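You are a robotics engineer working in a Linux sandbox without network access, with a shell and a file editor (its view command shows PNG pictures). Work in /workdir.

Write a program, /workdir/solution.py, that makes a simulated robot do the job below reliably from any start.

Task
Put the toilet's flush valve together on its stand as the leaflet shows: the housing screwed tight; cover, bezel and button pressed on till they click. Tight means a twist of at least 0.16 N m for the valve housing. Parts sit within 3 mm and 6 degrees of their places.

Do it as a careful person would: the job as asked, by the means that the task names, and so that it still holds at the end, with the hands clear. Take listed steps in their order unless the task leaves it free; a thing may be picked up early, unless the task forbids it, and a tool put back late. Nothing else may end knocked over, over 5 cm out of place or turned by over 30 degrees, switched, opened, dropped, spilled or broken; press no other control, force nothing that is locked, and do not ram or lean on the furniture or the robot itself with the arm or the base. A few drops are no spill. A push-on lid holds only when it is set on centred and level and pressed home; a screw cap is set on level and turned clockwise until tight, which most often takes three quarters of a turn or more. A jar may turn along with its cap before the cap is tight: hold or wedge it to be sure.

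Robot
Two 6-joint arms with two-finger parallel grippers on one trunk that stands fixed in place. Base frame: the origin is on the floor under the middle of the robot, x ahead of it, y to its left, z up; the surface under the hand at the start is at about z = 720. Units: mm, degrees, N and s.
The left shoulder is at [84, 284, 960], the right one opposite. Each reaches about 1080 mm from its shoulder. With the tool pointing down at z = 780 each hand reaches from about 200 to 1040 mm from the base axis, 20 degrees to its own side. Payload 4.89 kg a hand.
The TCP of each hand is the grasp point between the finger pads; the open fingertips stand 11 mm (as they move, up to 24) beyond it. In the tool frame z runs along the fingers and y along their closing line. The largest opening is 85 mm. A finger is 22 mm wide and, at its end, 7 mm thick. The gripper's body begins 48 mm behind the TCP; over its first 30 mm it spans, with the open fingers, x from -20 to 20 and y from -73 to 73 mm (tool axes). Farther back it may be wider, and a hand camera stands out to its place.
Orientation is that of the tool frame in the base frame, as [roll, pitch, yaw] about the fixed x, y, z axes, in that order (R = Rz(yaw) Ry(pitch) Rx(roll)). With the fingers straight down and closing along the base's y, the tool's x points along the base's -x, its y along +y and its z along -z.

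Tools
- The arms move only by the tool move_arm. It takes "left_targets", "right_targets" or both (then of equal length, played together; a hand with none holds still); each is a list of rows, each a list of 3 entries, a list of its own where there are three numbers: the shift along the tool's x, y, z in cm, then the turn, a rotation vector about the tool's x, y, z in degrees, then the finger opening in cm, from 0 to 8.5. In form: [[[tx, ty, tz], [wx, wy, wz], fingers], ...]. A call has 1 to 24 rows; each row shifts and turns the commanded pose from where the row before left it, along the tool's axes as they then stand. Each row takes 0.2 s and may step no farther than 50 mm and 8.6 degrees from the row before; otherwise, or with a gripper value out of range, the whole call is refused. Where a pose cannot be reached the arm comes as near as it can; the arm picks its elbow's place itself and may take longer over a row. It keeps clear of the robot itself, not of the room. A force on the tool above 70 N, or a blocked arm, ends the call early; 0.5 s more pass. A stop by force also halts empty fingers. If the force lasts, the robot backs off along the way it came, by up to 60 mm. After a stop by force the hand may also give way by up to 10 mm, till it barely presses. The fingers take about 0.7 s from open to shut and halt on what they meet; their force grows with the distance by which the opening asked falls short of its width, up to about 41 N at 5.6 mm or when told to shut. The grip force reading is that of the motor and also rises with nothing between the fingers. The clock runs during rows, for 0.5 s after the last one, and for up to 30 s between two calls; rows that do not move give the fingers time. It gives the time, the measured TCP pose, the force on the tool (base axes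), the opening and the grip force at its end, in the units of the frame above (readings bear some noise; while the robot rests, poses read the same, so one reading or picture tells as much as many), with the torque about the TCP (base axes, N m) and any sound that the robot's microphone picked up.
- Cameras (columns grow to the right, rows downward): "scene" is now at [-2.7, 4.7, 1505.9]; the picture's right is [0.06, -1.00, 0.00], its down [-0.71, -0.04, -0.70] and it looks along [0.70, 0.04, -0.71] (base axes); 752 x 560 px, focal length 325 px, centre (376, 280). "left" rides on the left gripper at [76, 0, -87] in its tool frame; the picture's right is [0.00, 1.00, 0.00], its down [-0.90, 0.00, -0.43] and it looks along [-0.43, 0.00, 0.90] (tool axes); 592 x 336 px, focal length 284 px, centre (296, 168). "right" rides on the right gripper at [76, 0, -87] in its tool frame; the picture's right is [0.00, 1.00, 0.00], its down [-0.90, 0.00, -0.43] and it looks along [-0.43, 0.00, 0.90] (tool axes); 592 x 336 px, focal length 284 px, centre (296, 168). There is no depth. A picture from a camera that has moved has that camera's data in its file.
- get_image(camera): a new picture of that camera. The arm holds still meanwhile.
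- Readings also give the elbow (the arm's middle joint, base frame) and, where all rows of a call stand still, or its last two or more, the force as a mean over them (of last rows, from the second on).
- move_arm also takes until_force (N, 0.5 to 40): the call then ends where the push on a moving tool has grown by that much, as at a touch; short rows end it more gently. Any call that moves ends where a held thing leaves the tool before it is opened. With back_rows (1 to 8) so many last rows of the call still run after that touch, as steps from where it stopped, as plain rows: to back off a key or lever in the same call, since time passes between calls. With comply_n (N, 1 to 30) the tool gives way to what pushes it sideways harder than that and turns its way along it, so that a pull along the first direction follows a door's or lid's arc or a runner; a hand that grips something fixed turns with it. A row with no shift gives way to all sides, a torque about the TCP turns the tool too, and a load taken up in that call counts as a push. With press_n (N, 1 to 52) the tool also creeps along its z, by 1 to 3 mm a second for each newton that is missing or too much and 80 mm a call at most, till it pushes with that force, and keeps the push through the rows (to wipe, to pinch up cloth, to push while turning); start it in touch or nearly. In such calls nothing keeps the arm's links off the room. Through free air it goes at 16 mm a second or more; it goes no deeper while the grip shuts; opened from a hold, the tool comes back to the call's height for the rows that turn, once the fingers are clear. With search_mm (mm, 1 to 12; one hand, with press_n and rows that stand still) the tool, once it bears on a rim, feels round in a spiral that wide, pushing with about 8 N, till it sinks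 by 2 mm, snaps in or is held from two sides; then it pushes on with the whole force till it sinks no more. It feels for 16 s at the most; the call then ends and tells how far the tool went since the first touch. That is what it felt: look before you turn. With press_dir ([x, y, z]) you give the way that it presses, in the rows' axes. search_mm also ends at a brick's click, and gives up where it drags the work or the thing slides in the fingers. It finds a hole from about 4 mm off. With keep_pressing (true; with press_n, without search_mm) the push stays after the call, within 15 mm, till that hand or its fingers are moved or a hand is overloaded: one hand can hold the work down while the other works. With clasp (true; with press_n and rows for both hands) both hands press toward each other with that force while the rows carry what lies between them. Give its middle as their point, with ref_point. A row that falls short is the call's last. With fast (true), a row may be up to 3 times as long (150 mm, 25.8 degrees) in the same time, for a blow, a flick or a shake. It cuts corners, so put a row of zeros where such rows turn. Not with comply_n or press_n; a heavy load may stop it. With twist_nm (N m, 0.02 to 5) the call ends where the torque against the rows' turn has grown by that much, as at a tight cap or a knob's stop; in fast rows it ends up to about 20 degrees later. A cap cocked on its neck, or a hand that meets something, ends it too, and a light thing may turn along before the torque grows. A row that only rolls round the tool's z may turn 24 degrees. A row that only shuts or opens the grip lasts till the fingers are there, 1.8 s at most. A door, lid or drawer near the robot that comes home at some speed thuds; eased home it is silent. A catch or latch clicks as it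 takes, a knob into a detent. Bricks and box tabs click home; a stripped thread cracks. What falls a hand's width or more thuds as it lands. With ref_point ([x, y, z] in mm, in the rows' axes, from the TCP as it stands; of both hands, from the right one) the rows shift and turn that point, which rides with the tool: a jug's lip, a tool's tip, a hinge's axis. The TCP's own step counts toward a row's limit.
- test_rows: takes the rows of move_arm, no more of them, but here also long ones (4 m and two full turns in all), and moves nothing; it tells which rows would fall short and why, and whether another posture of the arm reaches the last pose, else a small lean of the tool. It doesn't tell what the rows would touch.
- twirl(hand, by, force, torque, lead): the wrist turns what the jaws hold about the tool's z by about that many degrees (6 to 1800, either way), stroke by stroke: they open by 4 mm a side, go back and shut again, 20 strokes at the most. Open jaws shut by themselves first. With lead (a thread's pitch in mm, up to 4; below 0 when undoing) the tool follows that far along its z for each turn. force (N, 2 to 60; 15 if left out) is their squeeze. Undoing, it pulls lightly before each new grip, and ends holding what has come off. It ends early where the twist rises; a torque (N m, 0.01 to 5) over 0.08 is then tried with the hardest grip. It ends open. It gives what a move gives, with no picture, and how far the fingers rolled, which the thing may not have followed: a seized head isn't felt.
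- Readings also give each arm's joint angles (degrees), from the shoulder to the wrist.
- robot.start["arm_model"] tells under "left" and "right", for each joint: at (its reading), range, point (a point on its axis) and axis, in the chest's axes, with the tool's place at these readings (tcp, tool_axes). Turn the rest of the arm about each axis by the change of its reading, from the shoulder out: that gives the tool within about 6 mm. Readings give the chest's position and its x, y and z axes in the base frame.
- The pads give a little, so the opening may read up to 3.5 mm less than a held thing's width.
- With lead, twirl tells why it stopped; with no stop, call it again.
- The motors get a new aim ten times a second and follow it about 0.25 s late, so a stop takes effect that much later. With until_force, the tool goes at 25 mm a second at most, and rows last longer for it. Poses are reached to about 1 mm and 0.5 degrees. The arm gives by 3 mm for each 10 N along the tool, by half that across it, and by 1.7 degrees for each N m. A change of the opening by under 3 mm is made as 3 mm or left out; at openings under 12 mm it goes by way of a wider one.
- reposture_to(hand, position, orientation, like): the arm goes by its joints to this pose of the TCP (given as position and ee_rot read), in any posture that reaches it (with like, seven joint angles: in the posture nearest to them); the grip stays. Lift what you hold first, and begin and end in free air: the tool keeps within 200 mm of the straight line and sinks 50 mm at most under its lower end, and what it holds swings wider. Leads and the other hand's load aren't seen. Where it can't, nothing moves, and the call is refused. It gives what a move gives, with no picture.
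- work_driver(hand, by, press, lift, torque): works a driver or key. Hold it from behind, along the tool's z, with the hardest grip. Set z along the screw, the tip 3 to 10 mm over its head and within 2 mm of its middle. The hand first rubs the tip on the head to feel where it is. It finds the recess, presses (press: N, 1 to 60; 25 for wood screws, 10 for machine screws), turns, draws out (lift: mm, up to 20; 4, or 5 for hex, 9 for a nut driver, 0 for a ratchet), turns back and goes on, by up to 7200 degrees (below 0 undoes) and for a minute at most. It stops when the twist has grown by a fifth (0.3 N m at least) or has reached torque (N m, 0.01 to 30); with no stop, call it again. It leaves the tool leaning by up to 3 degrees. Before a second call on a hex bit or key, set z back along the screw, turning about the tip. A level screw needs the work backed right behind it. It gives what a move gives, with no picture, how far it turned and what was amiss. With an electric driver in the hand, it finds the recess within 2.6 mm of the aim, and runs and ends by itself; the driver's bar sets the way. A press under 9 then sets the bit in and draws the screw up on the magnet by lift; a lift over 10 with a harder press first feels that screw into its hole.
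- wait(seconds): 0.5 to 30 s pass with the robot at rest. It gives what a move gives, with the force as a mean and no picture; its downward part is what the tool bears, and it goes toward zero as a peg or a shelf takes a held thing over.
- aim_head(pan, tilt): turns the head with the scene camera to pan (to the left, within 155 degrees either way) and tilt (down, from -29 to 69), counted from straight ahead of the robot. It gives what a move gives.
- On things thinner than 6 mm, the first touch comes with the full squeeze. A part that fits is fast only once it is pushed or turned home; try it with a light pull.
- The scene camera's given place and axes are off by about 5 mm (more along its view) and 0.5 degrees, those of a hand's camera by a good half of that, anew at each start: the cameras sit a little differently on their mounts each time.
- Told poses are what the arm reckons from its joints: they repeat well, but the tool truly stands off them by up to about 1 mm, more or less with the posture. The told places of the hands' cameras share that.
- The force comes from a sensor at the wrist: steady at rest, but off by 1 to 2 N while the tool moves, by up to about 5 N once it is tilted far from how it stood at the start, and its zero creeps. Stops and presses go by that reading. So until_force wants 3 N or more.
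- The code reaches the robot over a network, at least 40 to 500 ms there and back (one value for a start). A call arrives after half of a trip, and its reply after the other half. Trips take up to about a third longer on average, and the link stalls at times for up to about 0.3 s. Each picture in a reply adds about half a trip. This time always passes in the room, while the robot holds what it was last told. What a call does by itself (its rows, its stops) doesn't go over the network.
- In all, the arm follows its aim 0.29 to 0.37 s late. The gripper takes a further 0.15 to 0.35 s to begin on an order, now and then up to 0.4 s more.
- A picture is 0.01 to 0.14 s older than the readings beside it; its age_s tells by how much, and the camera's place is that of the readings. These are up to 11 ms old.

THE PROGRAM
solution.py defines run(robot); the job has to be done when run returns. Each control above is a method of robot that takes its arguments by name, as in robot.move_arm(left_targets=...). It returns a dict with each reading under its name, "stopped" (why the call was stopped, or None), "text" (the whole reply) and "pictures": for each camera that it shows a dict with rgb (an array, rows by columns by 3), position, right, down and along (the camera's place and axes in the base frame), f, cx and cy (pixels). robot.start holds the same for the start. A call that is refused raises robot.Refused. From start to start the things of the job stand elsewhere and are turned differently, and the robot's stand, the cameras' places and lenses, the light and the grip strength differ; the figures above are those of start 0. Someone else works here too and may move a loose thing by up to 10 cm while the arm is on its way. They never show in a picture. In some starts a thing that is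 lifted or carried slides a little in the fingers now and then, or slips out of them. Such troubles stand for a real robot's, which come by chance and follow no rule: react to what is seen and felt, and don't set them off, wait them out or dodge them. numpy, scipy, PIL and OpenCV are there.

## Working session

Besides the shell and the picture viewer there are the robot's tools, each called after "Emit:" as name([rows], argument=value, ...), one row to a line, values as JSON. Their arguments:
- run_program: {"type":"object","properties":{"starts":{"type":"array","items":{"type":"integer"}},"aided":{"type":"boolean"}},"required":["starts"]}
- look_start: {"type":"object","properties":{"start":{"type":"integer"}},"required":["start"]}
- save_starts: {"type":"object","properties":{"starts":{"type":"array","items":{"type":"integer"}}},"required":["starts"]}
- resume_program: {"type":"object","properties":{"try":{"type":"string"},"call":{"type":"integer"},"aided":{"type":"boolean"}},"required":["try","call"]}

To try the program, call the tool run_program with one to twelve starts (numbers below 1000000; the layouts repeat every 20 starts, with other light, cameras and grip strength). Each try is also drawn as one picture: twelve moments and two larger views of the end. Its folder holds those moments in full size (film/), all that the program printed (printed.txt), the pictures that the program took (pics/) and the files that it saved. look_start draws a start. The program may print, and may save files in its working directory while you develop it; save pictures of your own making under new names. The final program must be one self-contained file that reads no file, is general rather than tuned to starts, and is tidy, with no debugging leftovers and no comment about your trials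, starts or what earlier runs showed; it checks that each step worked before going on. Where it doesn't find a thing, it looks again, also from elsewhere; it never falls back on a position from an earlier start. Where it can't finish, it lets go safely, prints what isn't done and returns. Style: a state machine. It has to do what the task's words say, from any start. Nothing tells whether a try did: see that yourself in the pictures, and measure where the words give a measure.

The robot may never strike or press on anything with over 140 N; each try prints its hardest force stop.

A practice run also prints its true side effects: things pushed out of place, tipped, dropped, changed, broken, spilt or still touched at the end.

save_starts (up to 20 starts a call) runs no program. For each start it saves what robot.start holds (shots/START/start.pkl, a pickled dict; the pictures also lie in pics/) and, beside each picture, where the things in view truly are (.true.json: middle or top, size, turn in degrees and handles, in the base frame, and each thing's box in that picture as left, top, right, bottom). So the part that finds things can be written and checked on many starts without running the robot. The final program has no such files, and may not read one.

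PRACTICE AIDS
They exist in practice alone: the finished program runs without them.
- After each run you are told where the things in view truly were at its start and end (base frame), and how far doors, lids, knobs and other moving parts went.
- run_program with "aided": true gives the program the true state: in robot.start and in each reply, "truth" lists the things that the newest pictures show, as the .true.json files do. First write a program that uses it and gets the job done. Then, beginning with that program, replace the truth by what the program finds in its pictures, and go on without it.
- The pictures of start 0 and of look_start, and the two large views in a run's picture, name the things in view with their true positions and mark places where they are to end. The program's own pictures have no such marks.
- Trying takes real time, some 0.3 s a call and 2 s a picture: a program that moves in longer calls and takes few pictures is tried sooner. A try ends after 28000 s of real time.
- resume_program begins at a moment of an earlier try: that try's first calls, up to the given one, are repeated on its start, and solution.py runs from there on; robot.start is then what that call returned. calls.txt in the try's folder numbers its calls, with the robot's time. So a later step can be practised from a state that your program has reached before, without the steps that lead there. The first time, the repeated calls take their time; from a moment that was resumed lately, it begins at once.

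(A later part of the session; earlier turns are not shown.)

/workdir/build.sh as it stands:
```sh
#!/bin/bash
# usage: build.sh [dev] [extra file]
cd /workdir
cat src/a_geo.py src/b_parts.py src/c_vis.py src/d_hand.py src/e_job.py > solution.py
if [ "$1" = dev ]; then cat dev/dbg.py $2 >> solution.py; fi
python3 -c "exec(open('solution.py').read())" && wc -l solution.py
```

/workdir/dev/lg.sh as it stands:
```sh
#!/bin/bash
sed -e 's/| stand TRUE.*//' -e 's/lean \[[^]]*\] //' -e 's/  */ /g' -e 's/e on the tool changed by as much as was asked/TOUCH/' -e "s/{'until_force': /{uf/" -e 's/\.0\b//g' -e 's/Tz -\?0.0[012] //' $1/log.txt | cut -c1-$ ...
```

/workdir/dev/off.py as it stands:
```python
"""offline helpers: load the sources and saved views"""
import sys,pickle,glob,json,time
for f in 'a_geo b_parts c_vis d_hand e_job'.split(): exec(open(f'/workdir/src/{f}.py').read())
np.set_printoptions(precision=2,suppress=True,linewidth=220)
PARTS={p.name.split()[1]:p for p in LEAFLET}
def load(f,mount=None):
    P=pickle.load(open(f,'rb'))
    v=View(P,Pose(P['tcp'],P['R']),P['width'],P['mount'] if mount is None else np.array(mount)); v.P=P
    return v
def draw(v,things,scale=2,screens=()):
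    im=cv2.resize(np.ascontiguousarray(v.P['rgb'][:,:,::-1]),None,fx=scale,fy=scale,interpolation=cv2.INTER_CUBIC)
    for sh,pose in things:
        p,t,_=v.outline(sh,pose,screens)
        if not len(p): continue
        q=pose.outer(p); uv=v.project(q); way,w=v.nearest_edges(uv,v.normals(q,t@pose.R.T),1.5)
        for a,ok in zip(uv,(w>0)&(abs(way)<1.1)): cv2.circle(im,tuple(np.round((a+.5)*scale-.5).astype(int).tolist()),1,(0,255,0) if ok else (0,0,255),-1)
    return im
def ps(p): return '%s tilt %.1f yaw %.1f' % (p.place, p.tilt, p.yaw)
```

```bash
cd /workdir; python3 dev/seq.py runs/028_*; dev/lg.sh runs/028_start24 170 | head -70
```

```text
028_start16 1826s maxF 11 button:G | seat mid@(104,156,752)t0 ksGc!kXGcIr? | seal over@(0,0,780)t3 ksGc!? | piston mid@(102,-160,787)t0 ksGc!kXGcIr? | housing low@(-1,0,799)t0 ksGc!?Wr? | float mid@(56,151,744)t0 ksGc!?XkXGcIr? | cover mid@(-25,-284,744)t0 ksGc!kXGcIr?P | ring late@(-4,134,735)t0 ksGc!?XkXGcIr? | bezel late@(-9,-179,742)t180 ksGc!?XkXGDXGDXGcIr?P | button over@(262,-360,729)t180 ksGc!?XGkXXGkXGkXGkXGkXXXkXXkXGkXGkXGkXGkXGkXGkXGkXkXGkXGkXGkXGkXXkXkXXkXkX#
028_start24 1033s maxF 2 seat:k | seat mid@(198,74,749)t103 ksGc!?XkXkXkXkXkXkXkXkXkXkXk#
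028_start25 1413s maxF 7 piston:G | seat late@(76,168,752)t0 ksGc!?XkXGcIcIr? | seal mid@(-15,172,739)t0 ksGc!kXGcIr? | piston late@(-1,-80,737)t98 ksGc!?XkXG!kXGDXGDXGcIr? | housing mid@(172,-255,749)t90 ksGc!kXGDXGcIWr? | float mid@(63,146,744)t0 ksGc!kXGcIr? | cover late@(-47,-74,743)t162 ksGc!?XkXGDXGDXGDXGcIr?P | ring late@(-17,60,740)t0 ksGc!?XkXGDXGcIr? | bezel mid@(-24,-157,742)t0 ksGc!kXGcIr?P | button mid@(20,-203,738)t0 ksGc!kXGcIr?P
028_start26 1754s maxF 4 seal:G | seat over@(0,1,763)t12 ksGc!?XGcIr? | seal over@(8,68,735)t144 ksGc!?XkXGkXG!kXGkXGkXGkXGkXGkXGkXGkXGkXGkXGkXGkXGkXGkXGD!?XkXG!kXGkXGkXGkXGkXGkXGcIr? | piston mid@(40,-75,744)t87 ksGc!?XkXGDXGDXGcIr? | housing low@(0,0,799)t0 ksGc!?Wr? | float mid@(61,195,744)t0 ksGc!kXGcIr? | cover low@(0,0,833)t0 ksGc!?P | ring low@(-1,1,852)t0 ksGc!? | bezel late@(-172,-176,733)t0 kskksGc!?XkXGkXXGDXkXGcIr?P | button low@(0,1,893)t0 ksGc!?P
028_start27 1065s maxF 15 piston:! | seat late@(60,68,751)t18 ksGc!?XkXGcIr? | seal late@(-5,140,731)t180 ksGc!?XkXGkXGcIr? | piston low@(-171,-162,737)t98 ksGc!c!D!c!DXkXGDXGDXGcIr? | housing mid@(13,-152,758)t90 ksGc!kXGDXGcIWr? | float mid@(98,274,744)t0 ksGc!kXGcIr? | cover low@(0,0,833)t0 ksGc!?P | ring over@(0,0,852)t0 ksGc!? | bezel low@(-172,121,733)t0 ksGc!c!DXGcIr?P | button mid@(26,-222,738)t0 ksGc!kXGcIr?P
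028_start28 1501s maxF 30 piston:D | seat over@(-18,-13,767)t0 kskksGc!?XGcIr? | seal late@(-25,125,731)t0 ksGc!?XkXGcIr? | piston over@(-176,128,737)t98 ksGc!c!D!c!DXkXkXGDXGcIr? | housing low@(1,0,799)t0 ksGc!?Wr? | float low@(0,0,823)t0 ksGc!? | cover mid@(21,-241,753)t160 ksGc!kXG!kXGkXGkXGkXGDXGDXGDXGcIr?P | ring low@(0,1,852)t0 ksGc!? | bezel late@(-24,-124,742)t180 ksGc!?XkXGDXkXGcIr?P | button mid@(38,-209,738)t180 ksGc!kXGDXGD!kXGcIr?P
028_start29 1975s maxF 3 seal:G | seat late@(99,160,752)t0 ksGc!?XkXGcIr? | seal late@(3,158,738)t17 ksGc!?XkXGcIr? | piston mid@(121,-160,787)t0 ksGc!kXGcIr? | housing mid@(203,-53,749)t90 ksGc!kXXkXkXkXkXkXXkXkXkXkXXkXkXkXXkXkXXkXkXkXkXXkXXkXkXkXk#
028_start30 1006s maxF 4 piston:! | seat late@(94,88,749)t88 ksGc!?XkXG!kXGDXGDXGcIcIr? | seal late@(-9,93,722)t0 ksGc!?XkXGkXGkXGkXGcIr? | piston over@(1,0,821)t0 ksGc!cIcIr? | housing mid@(103,-283,758)t0 ksGc!kXGcIWr? | float mid@(52,160,744)t0 ksGc!kXGcIr? | cover over@(0,0,833)t0 ksGc!?P | ring low@(1,0,852)t0 ksGc!? | bezel low@(-178,112,733)t0 ksGc!cDXGkXGcIr?P | button low@(0,0,893)t0 ksGc!?P
SURVEY valve seat
 PIC v000_survey_seat TRUE [775, 140, 752] yaw -90 tilt 0 z [729, 775] 
CALIBRATE valve seat
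 4 l n8 w85 -> [520. 459.9 960.2] yaw 0 F [-0.1 -0.6 -0.1] w 85.2 TRUE [775, 140, 752] yaw -90 tilt 0 z [729, 775]
 6.5 r n8 w85 -> [707. -30.4 974.2] yaw 0 F [ 0.3 -0.1 0.2] w 85.2 TRUE [775, 140, 752] yaw -90 tilt 0 z [729, 775]
 PIC v001_calibrate_seat TRUE [775, 140, 752] yaw -90 tilt 0 z [729, 775] 
 stand True [687.78 -30.99 720. ] tilt 0 yaw -0.2 0.88
 10.7 r n10 w85 -> [688.3 -31.2 795.6] yaw 60.2 F [-0.9 -0.4 -0.4] w 85.2 TRUE [775, 140, 752] yaw -90 tilt 0 z [729, 775]
 PIC v002_calibrate_seat TRUE [775, 140, 752] yaw -90 tilt 0 z [729, 775] 
 14 r n10 w85 -> [687.8 -31.1 795.1] yaw -0.4 F [-0.5 -0.3 -0.2] w 85.2 TRUE [775, 140, 752] yaw -90 tilt 0 z [729, 775]
 PIC v003_calibrate_seat TRUE [775, 140, 752] yaw -90 tilt 0 z [729, 775] 
 17.4 r n10 w85 -> [687.9 -30.6 795. ] yaw -59.9 F [-0.4 0.7 0.2] w 85.2 TRUE [775, 140, 752] yaw -90 tilt 0 z [729, 775]
 PIC v004_calibrate_seat TRUE [775, 140, 752] yaw -90 tilt 0 z [729, 775] 
 stand True [685.36 -30.72 720. ] tilt 0 yaw 0.1 0.92
 stock cover [ 661. -315. 728.] 0.93; button [ 725. -246. 729.] 0.92; ring [671. 241. 729.] 0.88; piston [ 788. -191. 731.] 0.87; float [776. 241. 728.] 0.86; housing [ 7
 mount [-0.497, -2.654, -0.165, -0.086, 0.113, 0.009] [685.36 -30.72 720. ] tilt 0 yaw 0.1
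CALIBRATE valve seat
 28.1 r n16 w85 -> [ 520.6 -460.4 959.6] yaw 0.2 F [ 0. 0.6 -0.1] w 85.2 TRUE [775, 140, 752] yaw -90 tilt 0 z [729, 775]
 31.8 l n14 w85 -> [704.9 -31.2 974.9] yaw 0 F [-1.3 0.1 0.8] w 85.2 TRUE [775, 140, 752] yaw -90 tilt 0 z [729, 775]
 PIC v005_calibrate_seat TRUE [775, 140, 752] yaw -90 tilt 0 z [729, 775] 
 stand True [685.86 -28.7 720. ] tilt 0 yaw 0.1 0.90
 35.9 l n10 w85 -> [685.6 -28.2 794.9] yaw 60.2 F [-0.5 0.1 0.5] w 85.2 TRUE [775, 140, 752] yaw -90 tilt 0 z [729, 775]
 PIC v006_calibrate_seat TRUE [775, 140, 752] yaw -90 tilt 0 z [729, 775] 
 39.3 l n10 w85 -> [686.4 -29.2 795.2] yaw -0.2 F [-1. 0.4 0.1] w 85.2 TRUE [775, 140, 752] yaw -90 tilt 0 z [729, 775]
 PIC v007_calibrate_seat TRUE [775, 140, 752] yaw -90 tilt 0 z [729, 775] 
 42.7 l n10 w85 -> [685.1 -29. 795.1] yaw -60 F [-0.4 0.3 0.5] w 85.2 TRUE [775, 140, 752] yaw -90 tilt 0 z [729, 775]
 PIC v008_calibrate_seat TRUE [775, 140, 752] yaw -90 tilt 0 z [729, 775] 
 stand True [685.1 -29.02 720. ] tilt 0 yaw -0.1 0.91
 stock float [777. 242. 728.] 0.94; ring [671. 242. 729.] 0.94; cover [ 660. -314. 728.] 0.91; piston [ 787. -190. 731.] 0.91; button [ 724. -245. 729.] 0.87; housing [ 7
 mount [-0.715, 0.95, -4.41, -0.158, 0.038, -0.025] [685.1 -29.02 720. ] tilt 0 yaw -0.1
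SEEK valve seat
 53.2 l n14 w85 -> [760.6 140.8 934.8] yaw -0.2 F [-1. -0.1 -0.1] w 85.2 TRUE [775, 140, 752] yaw -90 tilt 0 z [729, 775]
 PIC v009_seek_seat TRUE [775, 140, 752] yaw -90 tilt 0 z [729, 775] 
 stand True [684.4 -28.39 720. ] tilt 0 yaw -0.1 0.91
 stock seal [670. 142. 737.] 0.96; ring [670. 242. 729.] 0.88; float [776. 241. 729.] 0.86; seat [774. 141. 730.] 0.80
SIGHT valve seat
 61.8 l n5 w85 -> [774.3 141.1 802.6] yaw 0.3 F [-1.2 0.4 0. ] w 85.2 TRUE [775, 140, 752] yaw -90 tilt 0 z [729, 775]
 PIC v010_sight_seat TRUE [775, 140, 752] yaw -90 tilt 0 z [729, 775] 
 sighted at [775.15 140.4 729. ] tilt 0 yaw -0.3
GRIP valve seat
 64.3 l n2 w78 -> [775.6 141.2 800.8] yaw 0.3 F [-0.6 -0.6 -0.8] w 78.4 TRUE [775, 140, 752] yaw -90 tilt 0 z [729, 775]
 65.5 l n2 w78 -> [775.5 140. 800.9] yaw -0.2 F [-0.5 -0.9 0.3] w 78.4 TRUE [775, 140, 752] yaw -90 tilt 0 z [729, 775]
 69 l n13 w78 {uf6} -> [775.1 140. 764.3] yaw -0.2 F [-1.1 -1.2 0. ] w 78.4 TRUE [775, 140, 752] yaw -90 tilt 0 z [729, 775]
 71.5 l n2 w51 -> [775.2 140. 764.5] yaw -0.2 F [-1.3 -1.1 0.2] w 57.6 TRUE [775, 140, 752] yaw -90 tilt 0 z [729, 775]
 PIC v011_grip_seat TRUE [775, 140, 752] yaw -90 tilt 0 z [729, 775] 
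 hold True [ 0.17 0.49 35.6 ] axis [-0. -0. -1.] 0.81 world [775.09 140.36 728.9 ] tilt 0.1 yaw -0
CARRY valve seat
PLAN ['mid', 'mid', 'low', 'over', 'late', 'late', 'late', 'low', 'mid']
DROP valve seat mid 2 8
 76.1 l n3 w51 -> [702.6 5.1 844.8] yaw -0.2 F [-0.7 -0.4 -0.1] w 50.8 TRUE [883, 44, 749] yaw -113 tilt 103 z [706, 792]
RECOVER valve seat
 77.4 l n2 w51 -> [702.6 5.1 844.8] yaw -0.2 F [-0.1 -0.3 -0.4] w 50.8 TRUE [883, 44, 749] yaw -113 tilt 103 z [706, 792]
 79.2 l n2 w78 -> [702.6 5.1 844.8] yaw -0.2 F [-0.4 -0.2 -0.1] w 78.9 TRUE [883, 44, 749] yaw -113 tilt 103 z [706, 792]
 81.1 l n5 w78 -> [702.3 5.3 934.8] yaw -0.2 F [-0.5 -0.6 0.3] Tz -0.03 w 78.9 TRUE [883, 44, 749] yaw -113 tilt 103 z [706, 792]
CHECK valve seat
 82.8 l n4 w85 -> [704.6 -28.5 823.7] yaw -0.2 F [-0.9 -0.1 0.7] w 85.2 TRUE [883, 44, 749] yaw -113 tilt 103 z [706, 792]
 PIC v012_check_seat TRUE [883, 44, 749] yaw -113 tilt 103 z [706, 792] 
 stand True [685.83 -29.22 720. ] tilt 0 yaw -0.1 0.82
 check [685.42 -28.8 732.93] tilt 0.2 yaw -0.2 0.13
EXAMINE valve seat
 84.9 l n3 w85 -> [686. -29.4 849.6] yaw -0.2 F [-0.1 -0.2 0.4] w 85.2 TRUE [883, 44, 749] yaw -113 tilt 103 z [706, 792]
 PIC v013_examine_seat TRUE [883, 44, 749] yaw -113 tilt 103 z [706, 792] 
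 88.5 l n11 w85 -> [685.3 -29.3 848.2] yaw 65.2 F [-0.2 -0.3 0.5] w 85.2 TRUE [883, 44, 749] yaw -113 tilt 103 z [706, 792]
 PIC v014_examine_seat TRUE [883, 44, 749] yaw -113 tilt 103 z [706, 792] 
 93.9 l n20 w85 -> [686. -29.2 848.4] yaw -64.9 F [-1.2 -0.4 0.4] w 85.2 TRUE [883, 44, 749] yaw -113 tilt 103 z [706, 792]
 PIC v015_examine_seat TRUE [883, 44, 749] yaw -113 tilt 103 z [706, 792] 
 tumbled 3 [686. -29. 775.] [681.3 -30.1 745.8] t132 0.29 | [684.3 -26.3 744.4] t136 0.28 | [684.3 -27.6 742.8] t139 0.25
SEEK valve seat
 106.4 l n13 w85 -> [670.2 -29.5 934.7] yaw -0.1 F [ 0. -0.4 0.8] w 85.2 TRUE [883, 44, 749] yaw -113 tilt 103 z [706, 792]
 PIC v016_seek_seat TRUE [883, 44, 749] yaw -113 tilt 103 z [706, 792] 
```

View /workdir/runs/028_start24/film.png

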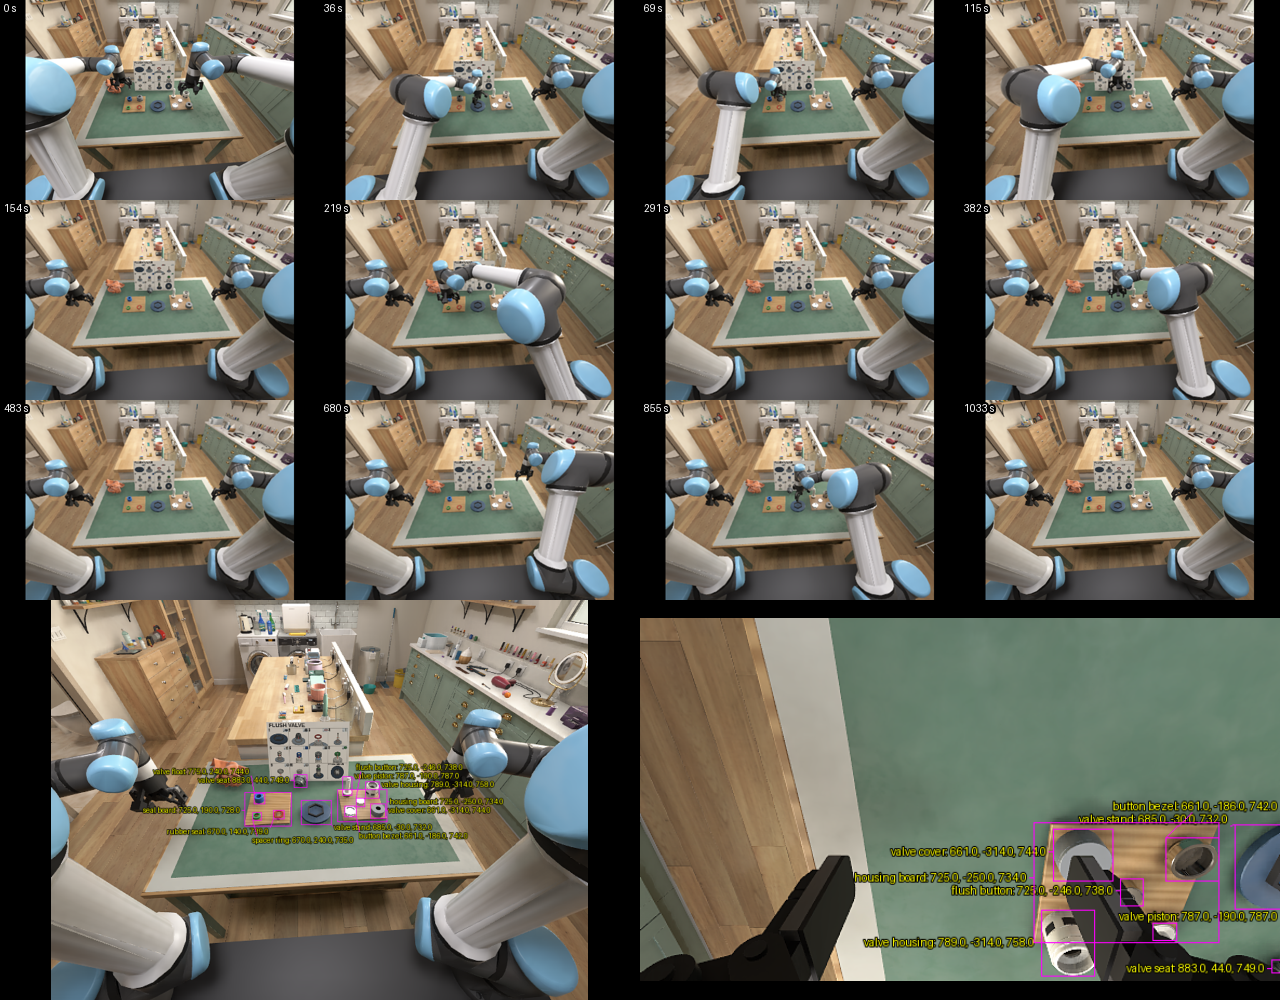

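```bash
cd /workdir; dev/lg.sh runs/028_start16 200 | awk '/DROP flush button/{f=1} f' | grep -v "^ PIC.*examine" | head -70; cat dev/mont.py; cat dev/t9.py
```

```text
DROP flush button over 8 10
 888.5 r n3 w33 -> [634.7 -79.5 938.4] yaw -0 F [-0.4 0.1 -0.6] w 33.1 TRUE [897, -439, 729] yaw 41 tilt 180 z [720, 739]
RECOVER flush button
 889.8 r n2 w33 -> [634.7 -79.5 938.4] yaw -0 F [-0.5 -0.1 -0.4] w 33.1 TRUE [897, -439, 729] yaw 41 tilt 180 z [720, 739]
 891.6 r n2 w60 -> [634.7 -79.5 938.4] yaw -0 F [-0.4 -0.2 -0.5] w 60.5 TRUE [897, -439, 729] yaw 41 tilt 180 z [720, 739]
 892.9 r n2 w60 -> [634.7 -79.6 938.4] yaw 0 F [-0.5 0. -0.5] w 60.5 TRUE [897, -439, 729] yaw 41 tilt 180 z [720, 739]
CHECK flush button
 894.3 r n3 w85 -> [655.3 -78.7 944.8] yaw 0 F [-0.5 0.1 -0.3] Tz 0.03 w 85.3 TRUE [897, -439, 729] yaw 41 tilt 180 z [720, 739]
 PIC v102_check_button TRUE [897, -439, 729] yaw 41 tilt 180 z [720, 739] 
 stand True [636.48 -78.21 720. ] tilt 0 yaw 0.2 0.93
 check [635.99 -78.04 883.62] tilt 0.7 yaw 0.1 0.29
EXAMINE flush button
 896.3 r n3 w85 -> [637.2 -78.1 957.8] yaw -0 F [ 0.2 -0.2 -0.8] Tz 0.04 w 85.3 TRUE [897, -439, 729] yaw 41 tilt 180 z [720, 739]
 899.8 r n11 w85 -> [635.8 -78.5 957.8] yaw 65.1 F [-0.3 0.2 -0.6] Tz 0.04 w 85.3 TRUE [897, -439, 729] yaw 41 tilt 180 z [720, 739]
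 905 r n20 w85 -> [635.9 -78.7 958. ] yaw -65.3 F [-0.8 0.1 -0.7] Tz 0.03 w 85.3 TRUE [897, -439, 729] yaw 41 tilt 180 z [720, 739]
 tumbled 3 [636. -78. 893.] [635.8 -78.1 882.6] t178 0.77 | [635.8 -78.2 891.7] t156 0.57 | [637.6 -78.5 890.6] t131 0.56
GRIP flush button
 914.8 r n12 w60 -> [655. -79.5 921.5] yaw -4.8 F [-0.6 -0.4 -0.1] w 60.5 TRUE [897, -439, 729] yaw 41 tilt 180 z [720, 739]
 917.5 r n9 w60 {uf6} -> [643.3 -78.1 899.8] yaw -4.9 F [-0.2 -0.4 -0.4] w 60.5 TRUE [897, -439, 729] yaw 41 tilt 180 z [720, 739]
 919.2 r n2 w33 -> [643.3 -78.2 899.7] yaw -4.8 F [-0.5 -0.6 -0.3] w 51.8 TRUE [897, -439, 729] yaw 41 tilt 180 z [720, 739]
 920.8 r n2 w60 -> [643.3 -78.2 899.7] yaw -4.8 F [-0.4 -0.1 -0.2] w 60.8 TRUE [897, -439, 729] yaw 41 tilt 180 z [720, 739]
 922.3 r n3 w60 -> [655.1 -80.6 921.7] yaw -4.9 F [-0.8 -0.7 -1.1] Tz -0.05 w 60.8 TRUE [897, -439, 729] yaw 41 tilt 180 z [720, 739]
SEEK flush button
 924.6 r n7 w60 -> [620.5 -77.3 934.8] yaw -0.3 F [-0.2 -0.1 -0.4] Tz 0.04 w 60.8 TRUE [897, -439, 729] yaw 41 tilt 180 z [720, 739]
 PIC v106_seek_button TRUE [897, -439, 729] yaw 41 tilt 180 z [720, 739] 
 stand True [637.2 -78.05 720. ] tilt 0 yaw 0.2 0.87
 stock 
 tumbled 1 [601. -77. 738.] [618.2 -92.9 739.2] t90 0.86 | [627.4 -68.4 739.7] t69 0.00 | [628. -69.1 739.7] t116 0.00
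 tumbled 1 [ 768. -301. 738.] [ 752.9 -317.5 741.3] t52 0.90 | [ 753.1 -316.2 740.9] t128 0.92 | [ 750.5 -291.1 738.3] t64 0.74
 tumbled 1 [ 581. -198. 738.] [ 583. -214.9 743.3] t97 0.78 | [ 582.8 -212.8 748.7] t82 0.81 | [ 582.4 -212.2 749.9] t97 0.79
 strays [array([ 753., -317., 741.]), array([ 583., -215., 743.])]
EXAMINE flush button
 930.8 r n11 w85 -> [ 752.8 -317.2 806.1] yaw 0.2 F [-0.5 -0.2 -0.1] w 85.3 TRUE [897, -439, 729] yaw 41 tilt 180 z [720, 739]
 934.2 r n11 w85 -> [ 753.1 -317.1 806.6] yaw 64.8 F [-0.3 -0.3 -0.5] w 85.3 TRUE [897, -439, 729] yaw 41 tilt 180 z [720, 739]
 939.5 r n20 w85 -> [ 753.4 -317.5 806.7] yaw -65 F [-0.6 0. -0.4] Tz 0.03 w 85.3 TRUE [897, -439, 729] yaw 41 tilt 180 z [720, 739]
 tumbled 3 [ 753. -317. 741.] [ 769.7 -317. 713.6] t73 0.54 | [ 771.2 -316.7 708.4] t108 0.48 | [ 736.1 -304.5 737.6] t94 0.46
EXAMINE flush button
 951.8 r n17 w85 -> [ 582. -214.4 808.5] yaw 0.1 F [-0.7 0. -0.5] Tz 0.04 w 85.3 TRUE [897, -439, 729] yaw 41 tilt 180 z [720, 739]
 955.3 r n11 w85 -> [ 583.7 -215.2 808.7] yaw 64.9 F [-0.6 0.1 -0.1] Tz 0.04 w 85.3 TRUE [897, -439, 729] yaw 41 tilt 180 z [720, 739]
 960.6 r n20 w85 -> [ 583.8 -214.8 808.9] yaw -64.9 F [-0.6 0.3 -0.3] w 85.3 TRUE [897, -439, 729] yaw 41 tilt 180 z [720, 739]
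 tumbled 3 [ 583. -215. 743.] [ 584.7 -219.9 730.3] t114 0.58 | [ 585.5 -219.9 730.6] t63 0.53 | [ 584.5 -220.6 737.5] t76 0.56
GRIP flush button
 973.3 r n19 w60 -> [ 613.4 -221.2 786.4] yaw -0.1 F [-1.2 -0.5 -0.3] w 60.5 TRUE [897, -439, 729] yaw 41 tilt 180 z [720, 739]
 974.6 r n2 w60 -> [ 614. -220.5 787.6] yaw -0.1 F [-1.3 -0.8 0. ] Tz -0.03 w 60.5 TRUE [897, -439, 729] yaw 41 tilt 180 z [720, 739]
 978.4 r n15 w60 {uf6} -> [ 592.1 -220.4 750.5] yaw -0.1 F [ 0.3 -1.5 2.5] Tz 0.04 w 60.5 TRUE [897, -439, 729] yaw 41 tilt 180 z [720, 739]
 980.1 r n2 w33 -> [ 593.7 -219.4 754.1] yaw -0.1 F [ 0. 1.3 11.4] Tz -0.04 w 33.1 TRUE [897, -439, 729] yaw 41 tilt 180 z [720, 739]
 982.4 r n2 w60 -> [ 593.7 -219.2 753.9] yaw -0.1 F [-1. -0.7 -0.2] Tz -0.04 w 60.5 TRUE [897, -439, 729] yaw 41 tilt 180 z [720, 739]
 983.8 r n3 w60 -> [ 612.2 -221.4 783.2] yaw 0.1 F [-1.3 -1. -0.7] Tz -0.07 w 60.8 TRUE [897, -439, 729] yaw 41 tilt 180 z [720, 739]
 985.1 r n2 w60 -> [ 613.4 -221.8 787.3] yaw 0 F [-1.2 -0.7 -0.6] Tz -0.05 w 60.5 TRUE [897, -439, 729] yaw 41 tilt 180 z [720, 739]
SEEK flush button
 987.9 r n10 w60 -> [ 560.2 -220.3 935.2] yaw -0 F [-0.8 0. -0.1] Tz 0.03 w 60.8 TRUE [897, -439, 729] yaw 41 tilt 180 z [720, 739]
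 PIC v113_seek_button TRUE [897, -439, 729] yaw 41 tilt 180 z [720, 739] 
 stand True [635.48 -78.1 720. ] tilt 0 yaw 0.2 0.81
 stock 
 tumbled 1 [ 617. -395. 738.] [ 598.8 -366.5 745.2] t122 0.76 | [ 594.9 -367.6 746.1] t112 0.91 | [ 594. -366.6 748.1] t69 0.87
 tumbled 1 [638. 26. 738.] [648.4 44.1 738.3] t132 0.76 | [651. 15.8 739.4] t137 0.72 | [636.4 51.6 741.1] t63 0.75
 tumbled 1 [ 570. -215. 738.] [ 578.2 -223.6 748.9] t108 0.89 | [ 578.5 -223.4 748.5] t72 0.87 | [ 572.9 -223.4 747.9] t92 0.58
 strays [array([ 578., -224., 749.]), array([ 599., -366., 745.]), array([648., 44., 738.])]
EXAMINE flush button
 993.1 r n4 w85 -> [ 579. -224.1 814. ] yaw 0 F [-0.8 -0.1 0.3] Tz 0.05 w 85.3 TRUE [897, -439, 729] yaw 41 tilt 180 z [720, 739]
 996.6 r n11 w85 -> [ 578.3 -223.5 814.1] yaw 64.7 F [-0.6 -0.2 -0.3] w 85.3 TRUE [897, -439, 729] yaw 41 tilt 180 z [720, 739]
 1001.9 r n20 w85 -> [ 578.5 -223.5 814. ] yaw -64.8 F [-0.7 0. -0.3] w 85.3 TRUE [897, -439, 729] yaw 41 tilt 180 z [720, 739]
 tumbled 3 [ 578. -224. 749.] [ 582.7 -229.5 737.1] t101 0.62 | [ 583.8 -230. 737.9] t76 0.60 | [ 584.3 -222.3 730.3] t115 0.53
GRIP flush button
 1014.7 r n19 w60 -> [ 547.1 -229.5 785.8] yaw -0.1 F [ 0. 0.3 -1.4] Tz 0.07 w 60.5 TRUE [897, -439, 729] yaw 41 tilt 180 z [720, 739]
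 1018.8 r n16 w60 {uf6} -> [ 572.6 -228.9 749.8] yaw -0.1 F [-1.5 -0.2 0.4] Tz 0.03 w 60.5 TRUE [897, -439, 729] yaw 41 tilt 180 z [720, 739]
 1020.7 r n2 w33 -> [ 572.3 -227.8 752.4] yaw -0.2 F [-3.7 4.6 6. ] w 31 TRUE [897, -439, 729] yaw 41 tilt 180 z [720, 739]
 1022.8 r n2 w60 -> [ 572. -229.1 751.8] yaw -0.2 F [ 0.1 0.5 -1.7] Tz 0.04 w 60.1 TRUE [897, -439, 729] yaw 41 tilt 180 z [720, 739]
 1024.5 r n4 w60 -> [ 548.9 -230. 783.9] yaw 0.2 F [ 0.1 0.3 -1.8] Tz 0.04 w 60.1 TRUE [897, -439, 729] yaw 41 tilt 180 z [720, 739]
SEEK flush button
import sys,pickle,numpy as np,cv2
def load(f):
    if f.endswith('.pkl'): return pickle.load(open(f,'rb'))['rgb'][:,:,::-1]
    return cv2.imread(f)
def mont(files,out,cols=3,scale=1.0,rot=False,crop=None):
    ims=[]
    for f in files:
        im=load(f)
        if crop: im=im[crop[1]:crop[3],crop[0]:crop[2]]
        if rot: im=im[::-1,::-1]
        im=cv2.resize(np.ascontiguousarray(im),None,fx=scale,fy=scale,interpolation=cv2.INTER_CUBIC)
        cv2.putText(im,f.split('/')[-1][:-4],(3,12),0,0.45,(0,255,255),1)
        ims.append(im)
    h=max(i.shape[0] for i in ims);w=max(i.shape[1] for i in ims)
    rows=(len(ims)+cols-1)//cols
    W=np.zeros((rows*h,cols*w,3),np.uint8)
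    for k,i in enumerate(ims): W[(k//cols)*h:(k//cols)*h+i.shape[0],(k%cols)*w:(k%cols)*w+i.shape[1]]=i
    cv2.imwrite(out,W)
if __name__=='__main__':
    import argparse
    a=argparse.ArgumentParser();a.add_argument('files',nargs='+');a.add_argument('-o',default='/workdir/pics/m.jpg');a.add_argument('-c',type=int,default=3);a.add_argument('-s',type=float,default=1);a.add_argument('-r',action='store_true');a.add_argument('--crop',type=int,nargs=4)
    a=a.parse_args();mont(a.files,a.o,a.c,a.s,a.r,a.crop)
exec(open('/workdir/dev/off.py').read())
from multiprocessing import Pool
class R_: start={}; Refused=Exception
def job(v):
    P=v.P; J=Job(R_); J.stand=Pose(*P['stand']); J.bench=J.stand.place; J.fitted=P['fitted']
    J.loose={p:Pose(*P['loose'][p.name]) for p in LEAFLET if p.name in P['loose'] and p is not J.part}
    J.hold=P['hold'] and Pose(*P['hold']); return J
def lasttruth(f,name):
    r,b=f.rsplit('/',1); 
    for g in sorted(glob.glob(r+'/v*.pkl'),reverse=True):
        if g<=f:
            t=pickle.load(open(g,'rb'))['truth'].get(name)
            if t: return t
def one(f):
    v=load(f); J=job(v); sh=J.part.shape; t=lasttruth(f,J.part.name); c=np.array(t['centre']); st=f.split('_')[-2]
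    o='%s %s t%d '%(f[9:-4],c,t['tilt'])
    if st=='examine':
        k=int(f.split('/')[-1][1:4]); r=f.rsplit('/',1)[0]
        vs=[load(g) for j in range(3) for g in glob.glob('%s/v%03d_examine*'%(r,k+j))]
        m=at_height(v.tool.place,740); F=[x for x in scan_tumbled(vs,sh,[m],J.obstacles()) if J.possible(x[0],5)]; seen=[]
        for p,mm in F:
            if any(p.axis@q>0.95 for q in seen): continue
            seen.append(p.axis); o+='| %.2f %s d%.0f '%(mm,p.axis.round(1),np.linalg.norm(p.outer(sh.middle)-c))
            if len(seen)==2: break
    elif st=='seek':
        o+='vis %d '%v.shows(c)+str([int(gap(l[-1],c)) for l in J.strays_in(v)])
    elif st=='grip' and J.hold:
        o+='%s %s %.2f'%(J.regard_hold(v),J.hold.axis,v.merit(sh,v.tool@J.hold))
    return o
if __name__=='__main__':
    cv2.setNumThreads(1); fs=[]
    for spec in sys.argv[1:]:
        r,n,lim=spec.split(':'); L=sorted(glob.glob('runs/%s/v*_%s.pkl'%(r,n))); i=0; got=[]
        while i<len(L):
            st=L[i].split('_')[-2]
            if st in('examine','seek','grip') and i>2: got.append(L[i])
            i+=3 if st=='examine' else 1
        fs+=got[:int(lim)]
    with Pool(2) as P:
        for o in P.map(one,fs,1): print(o)
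```

```bash
cd /workdir; cp -r src src_028; ./build.sh; grep -c "DEV ONLY" solution.py
```

```text
1271 solution.py
0
```

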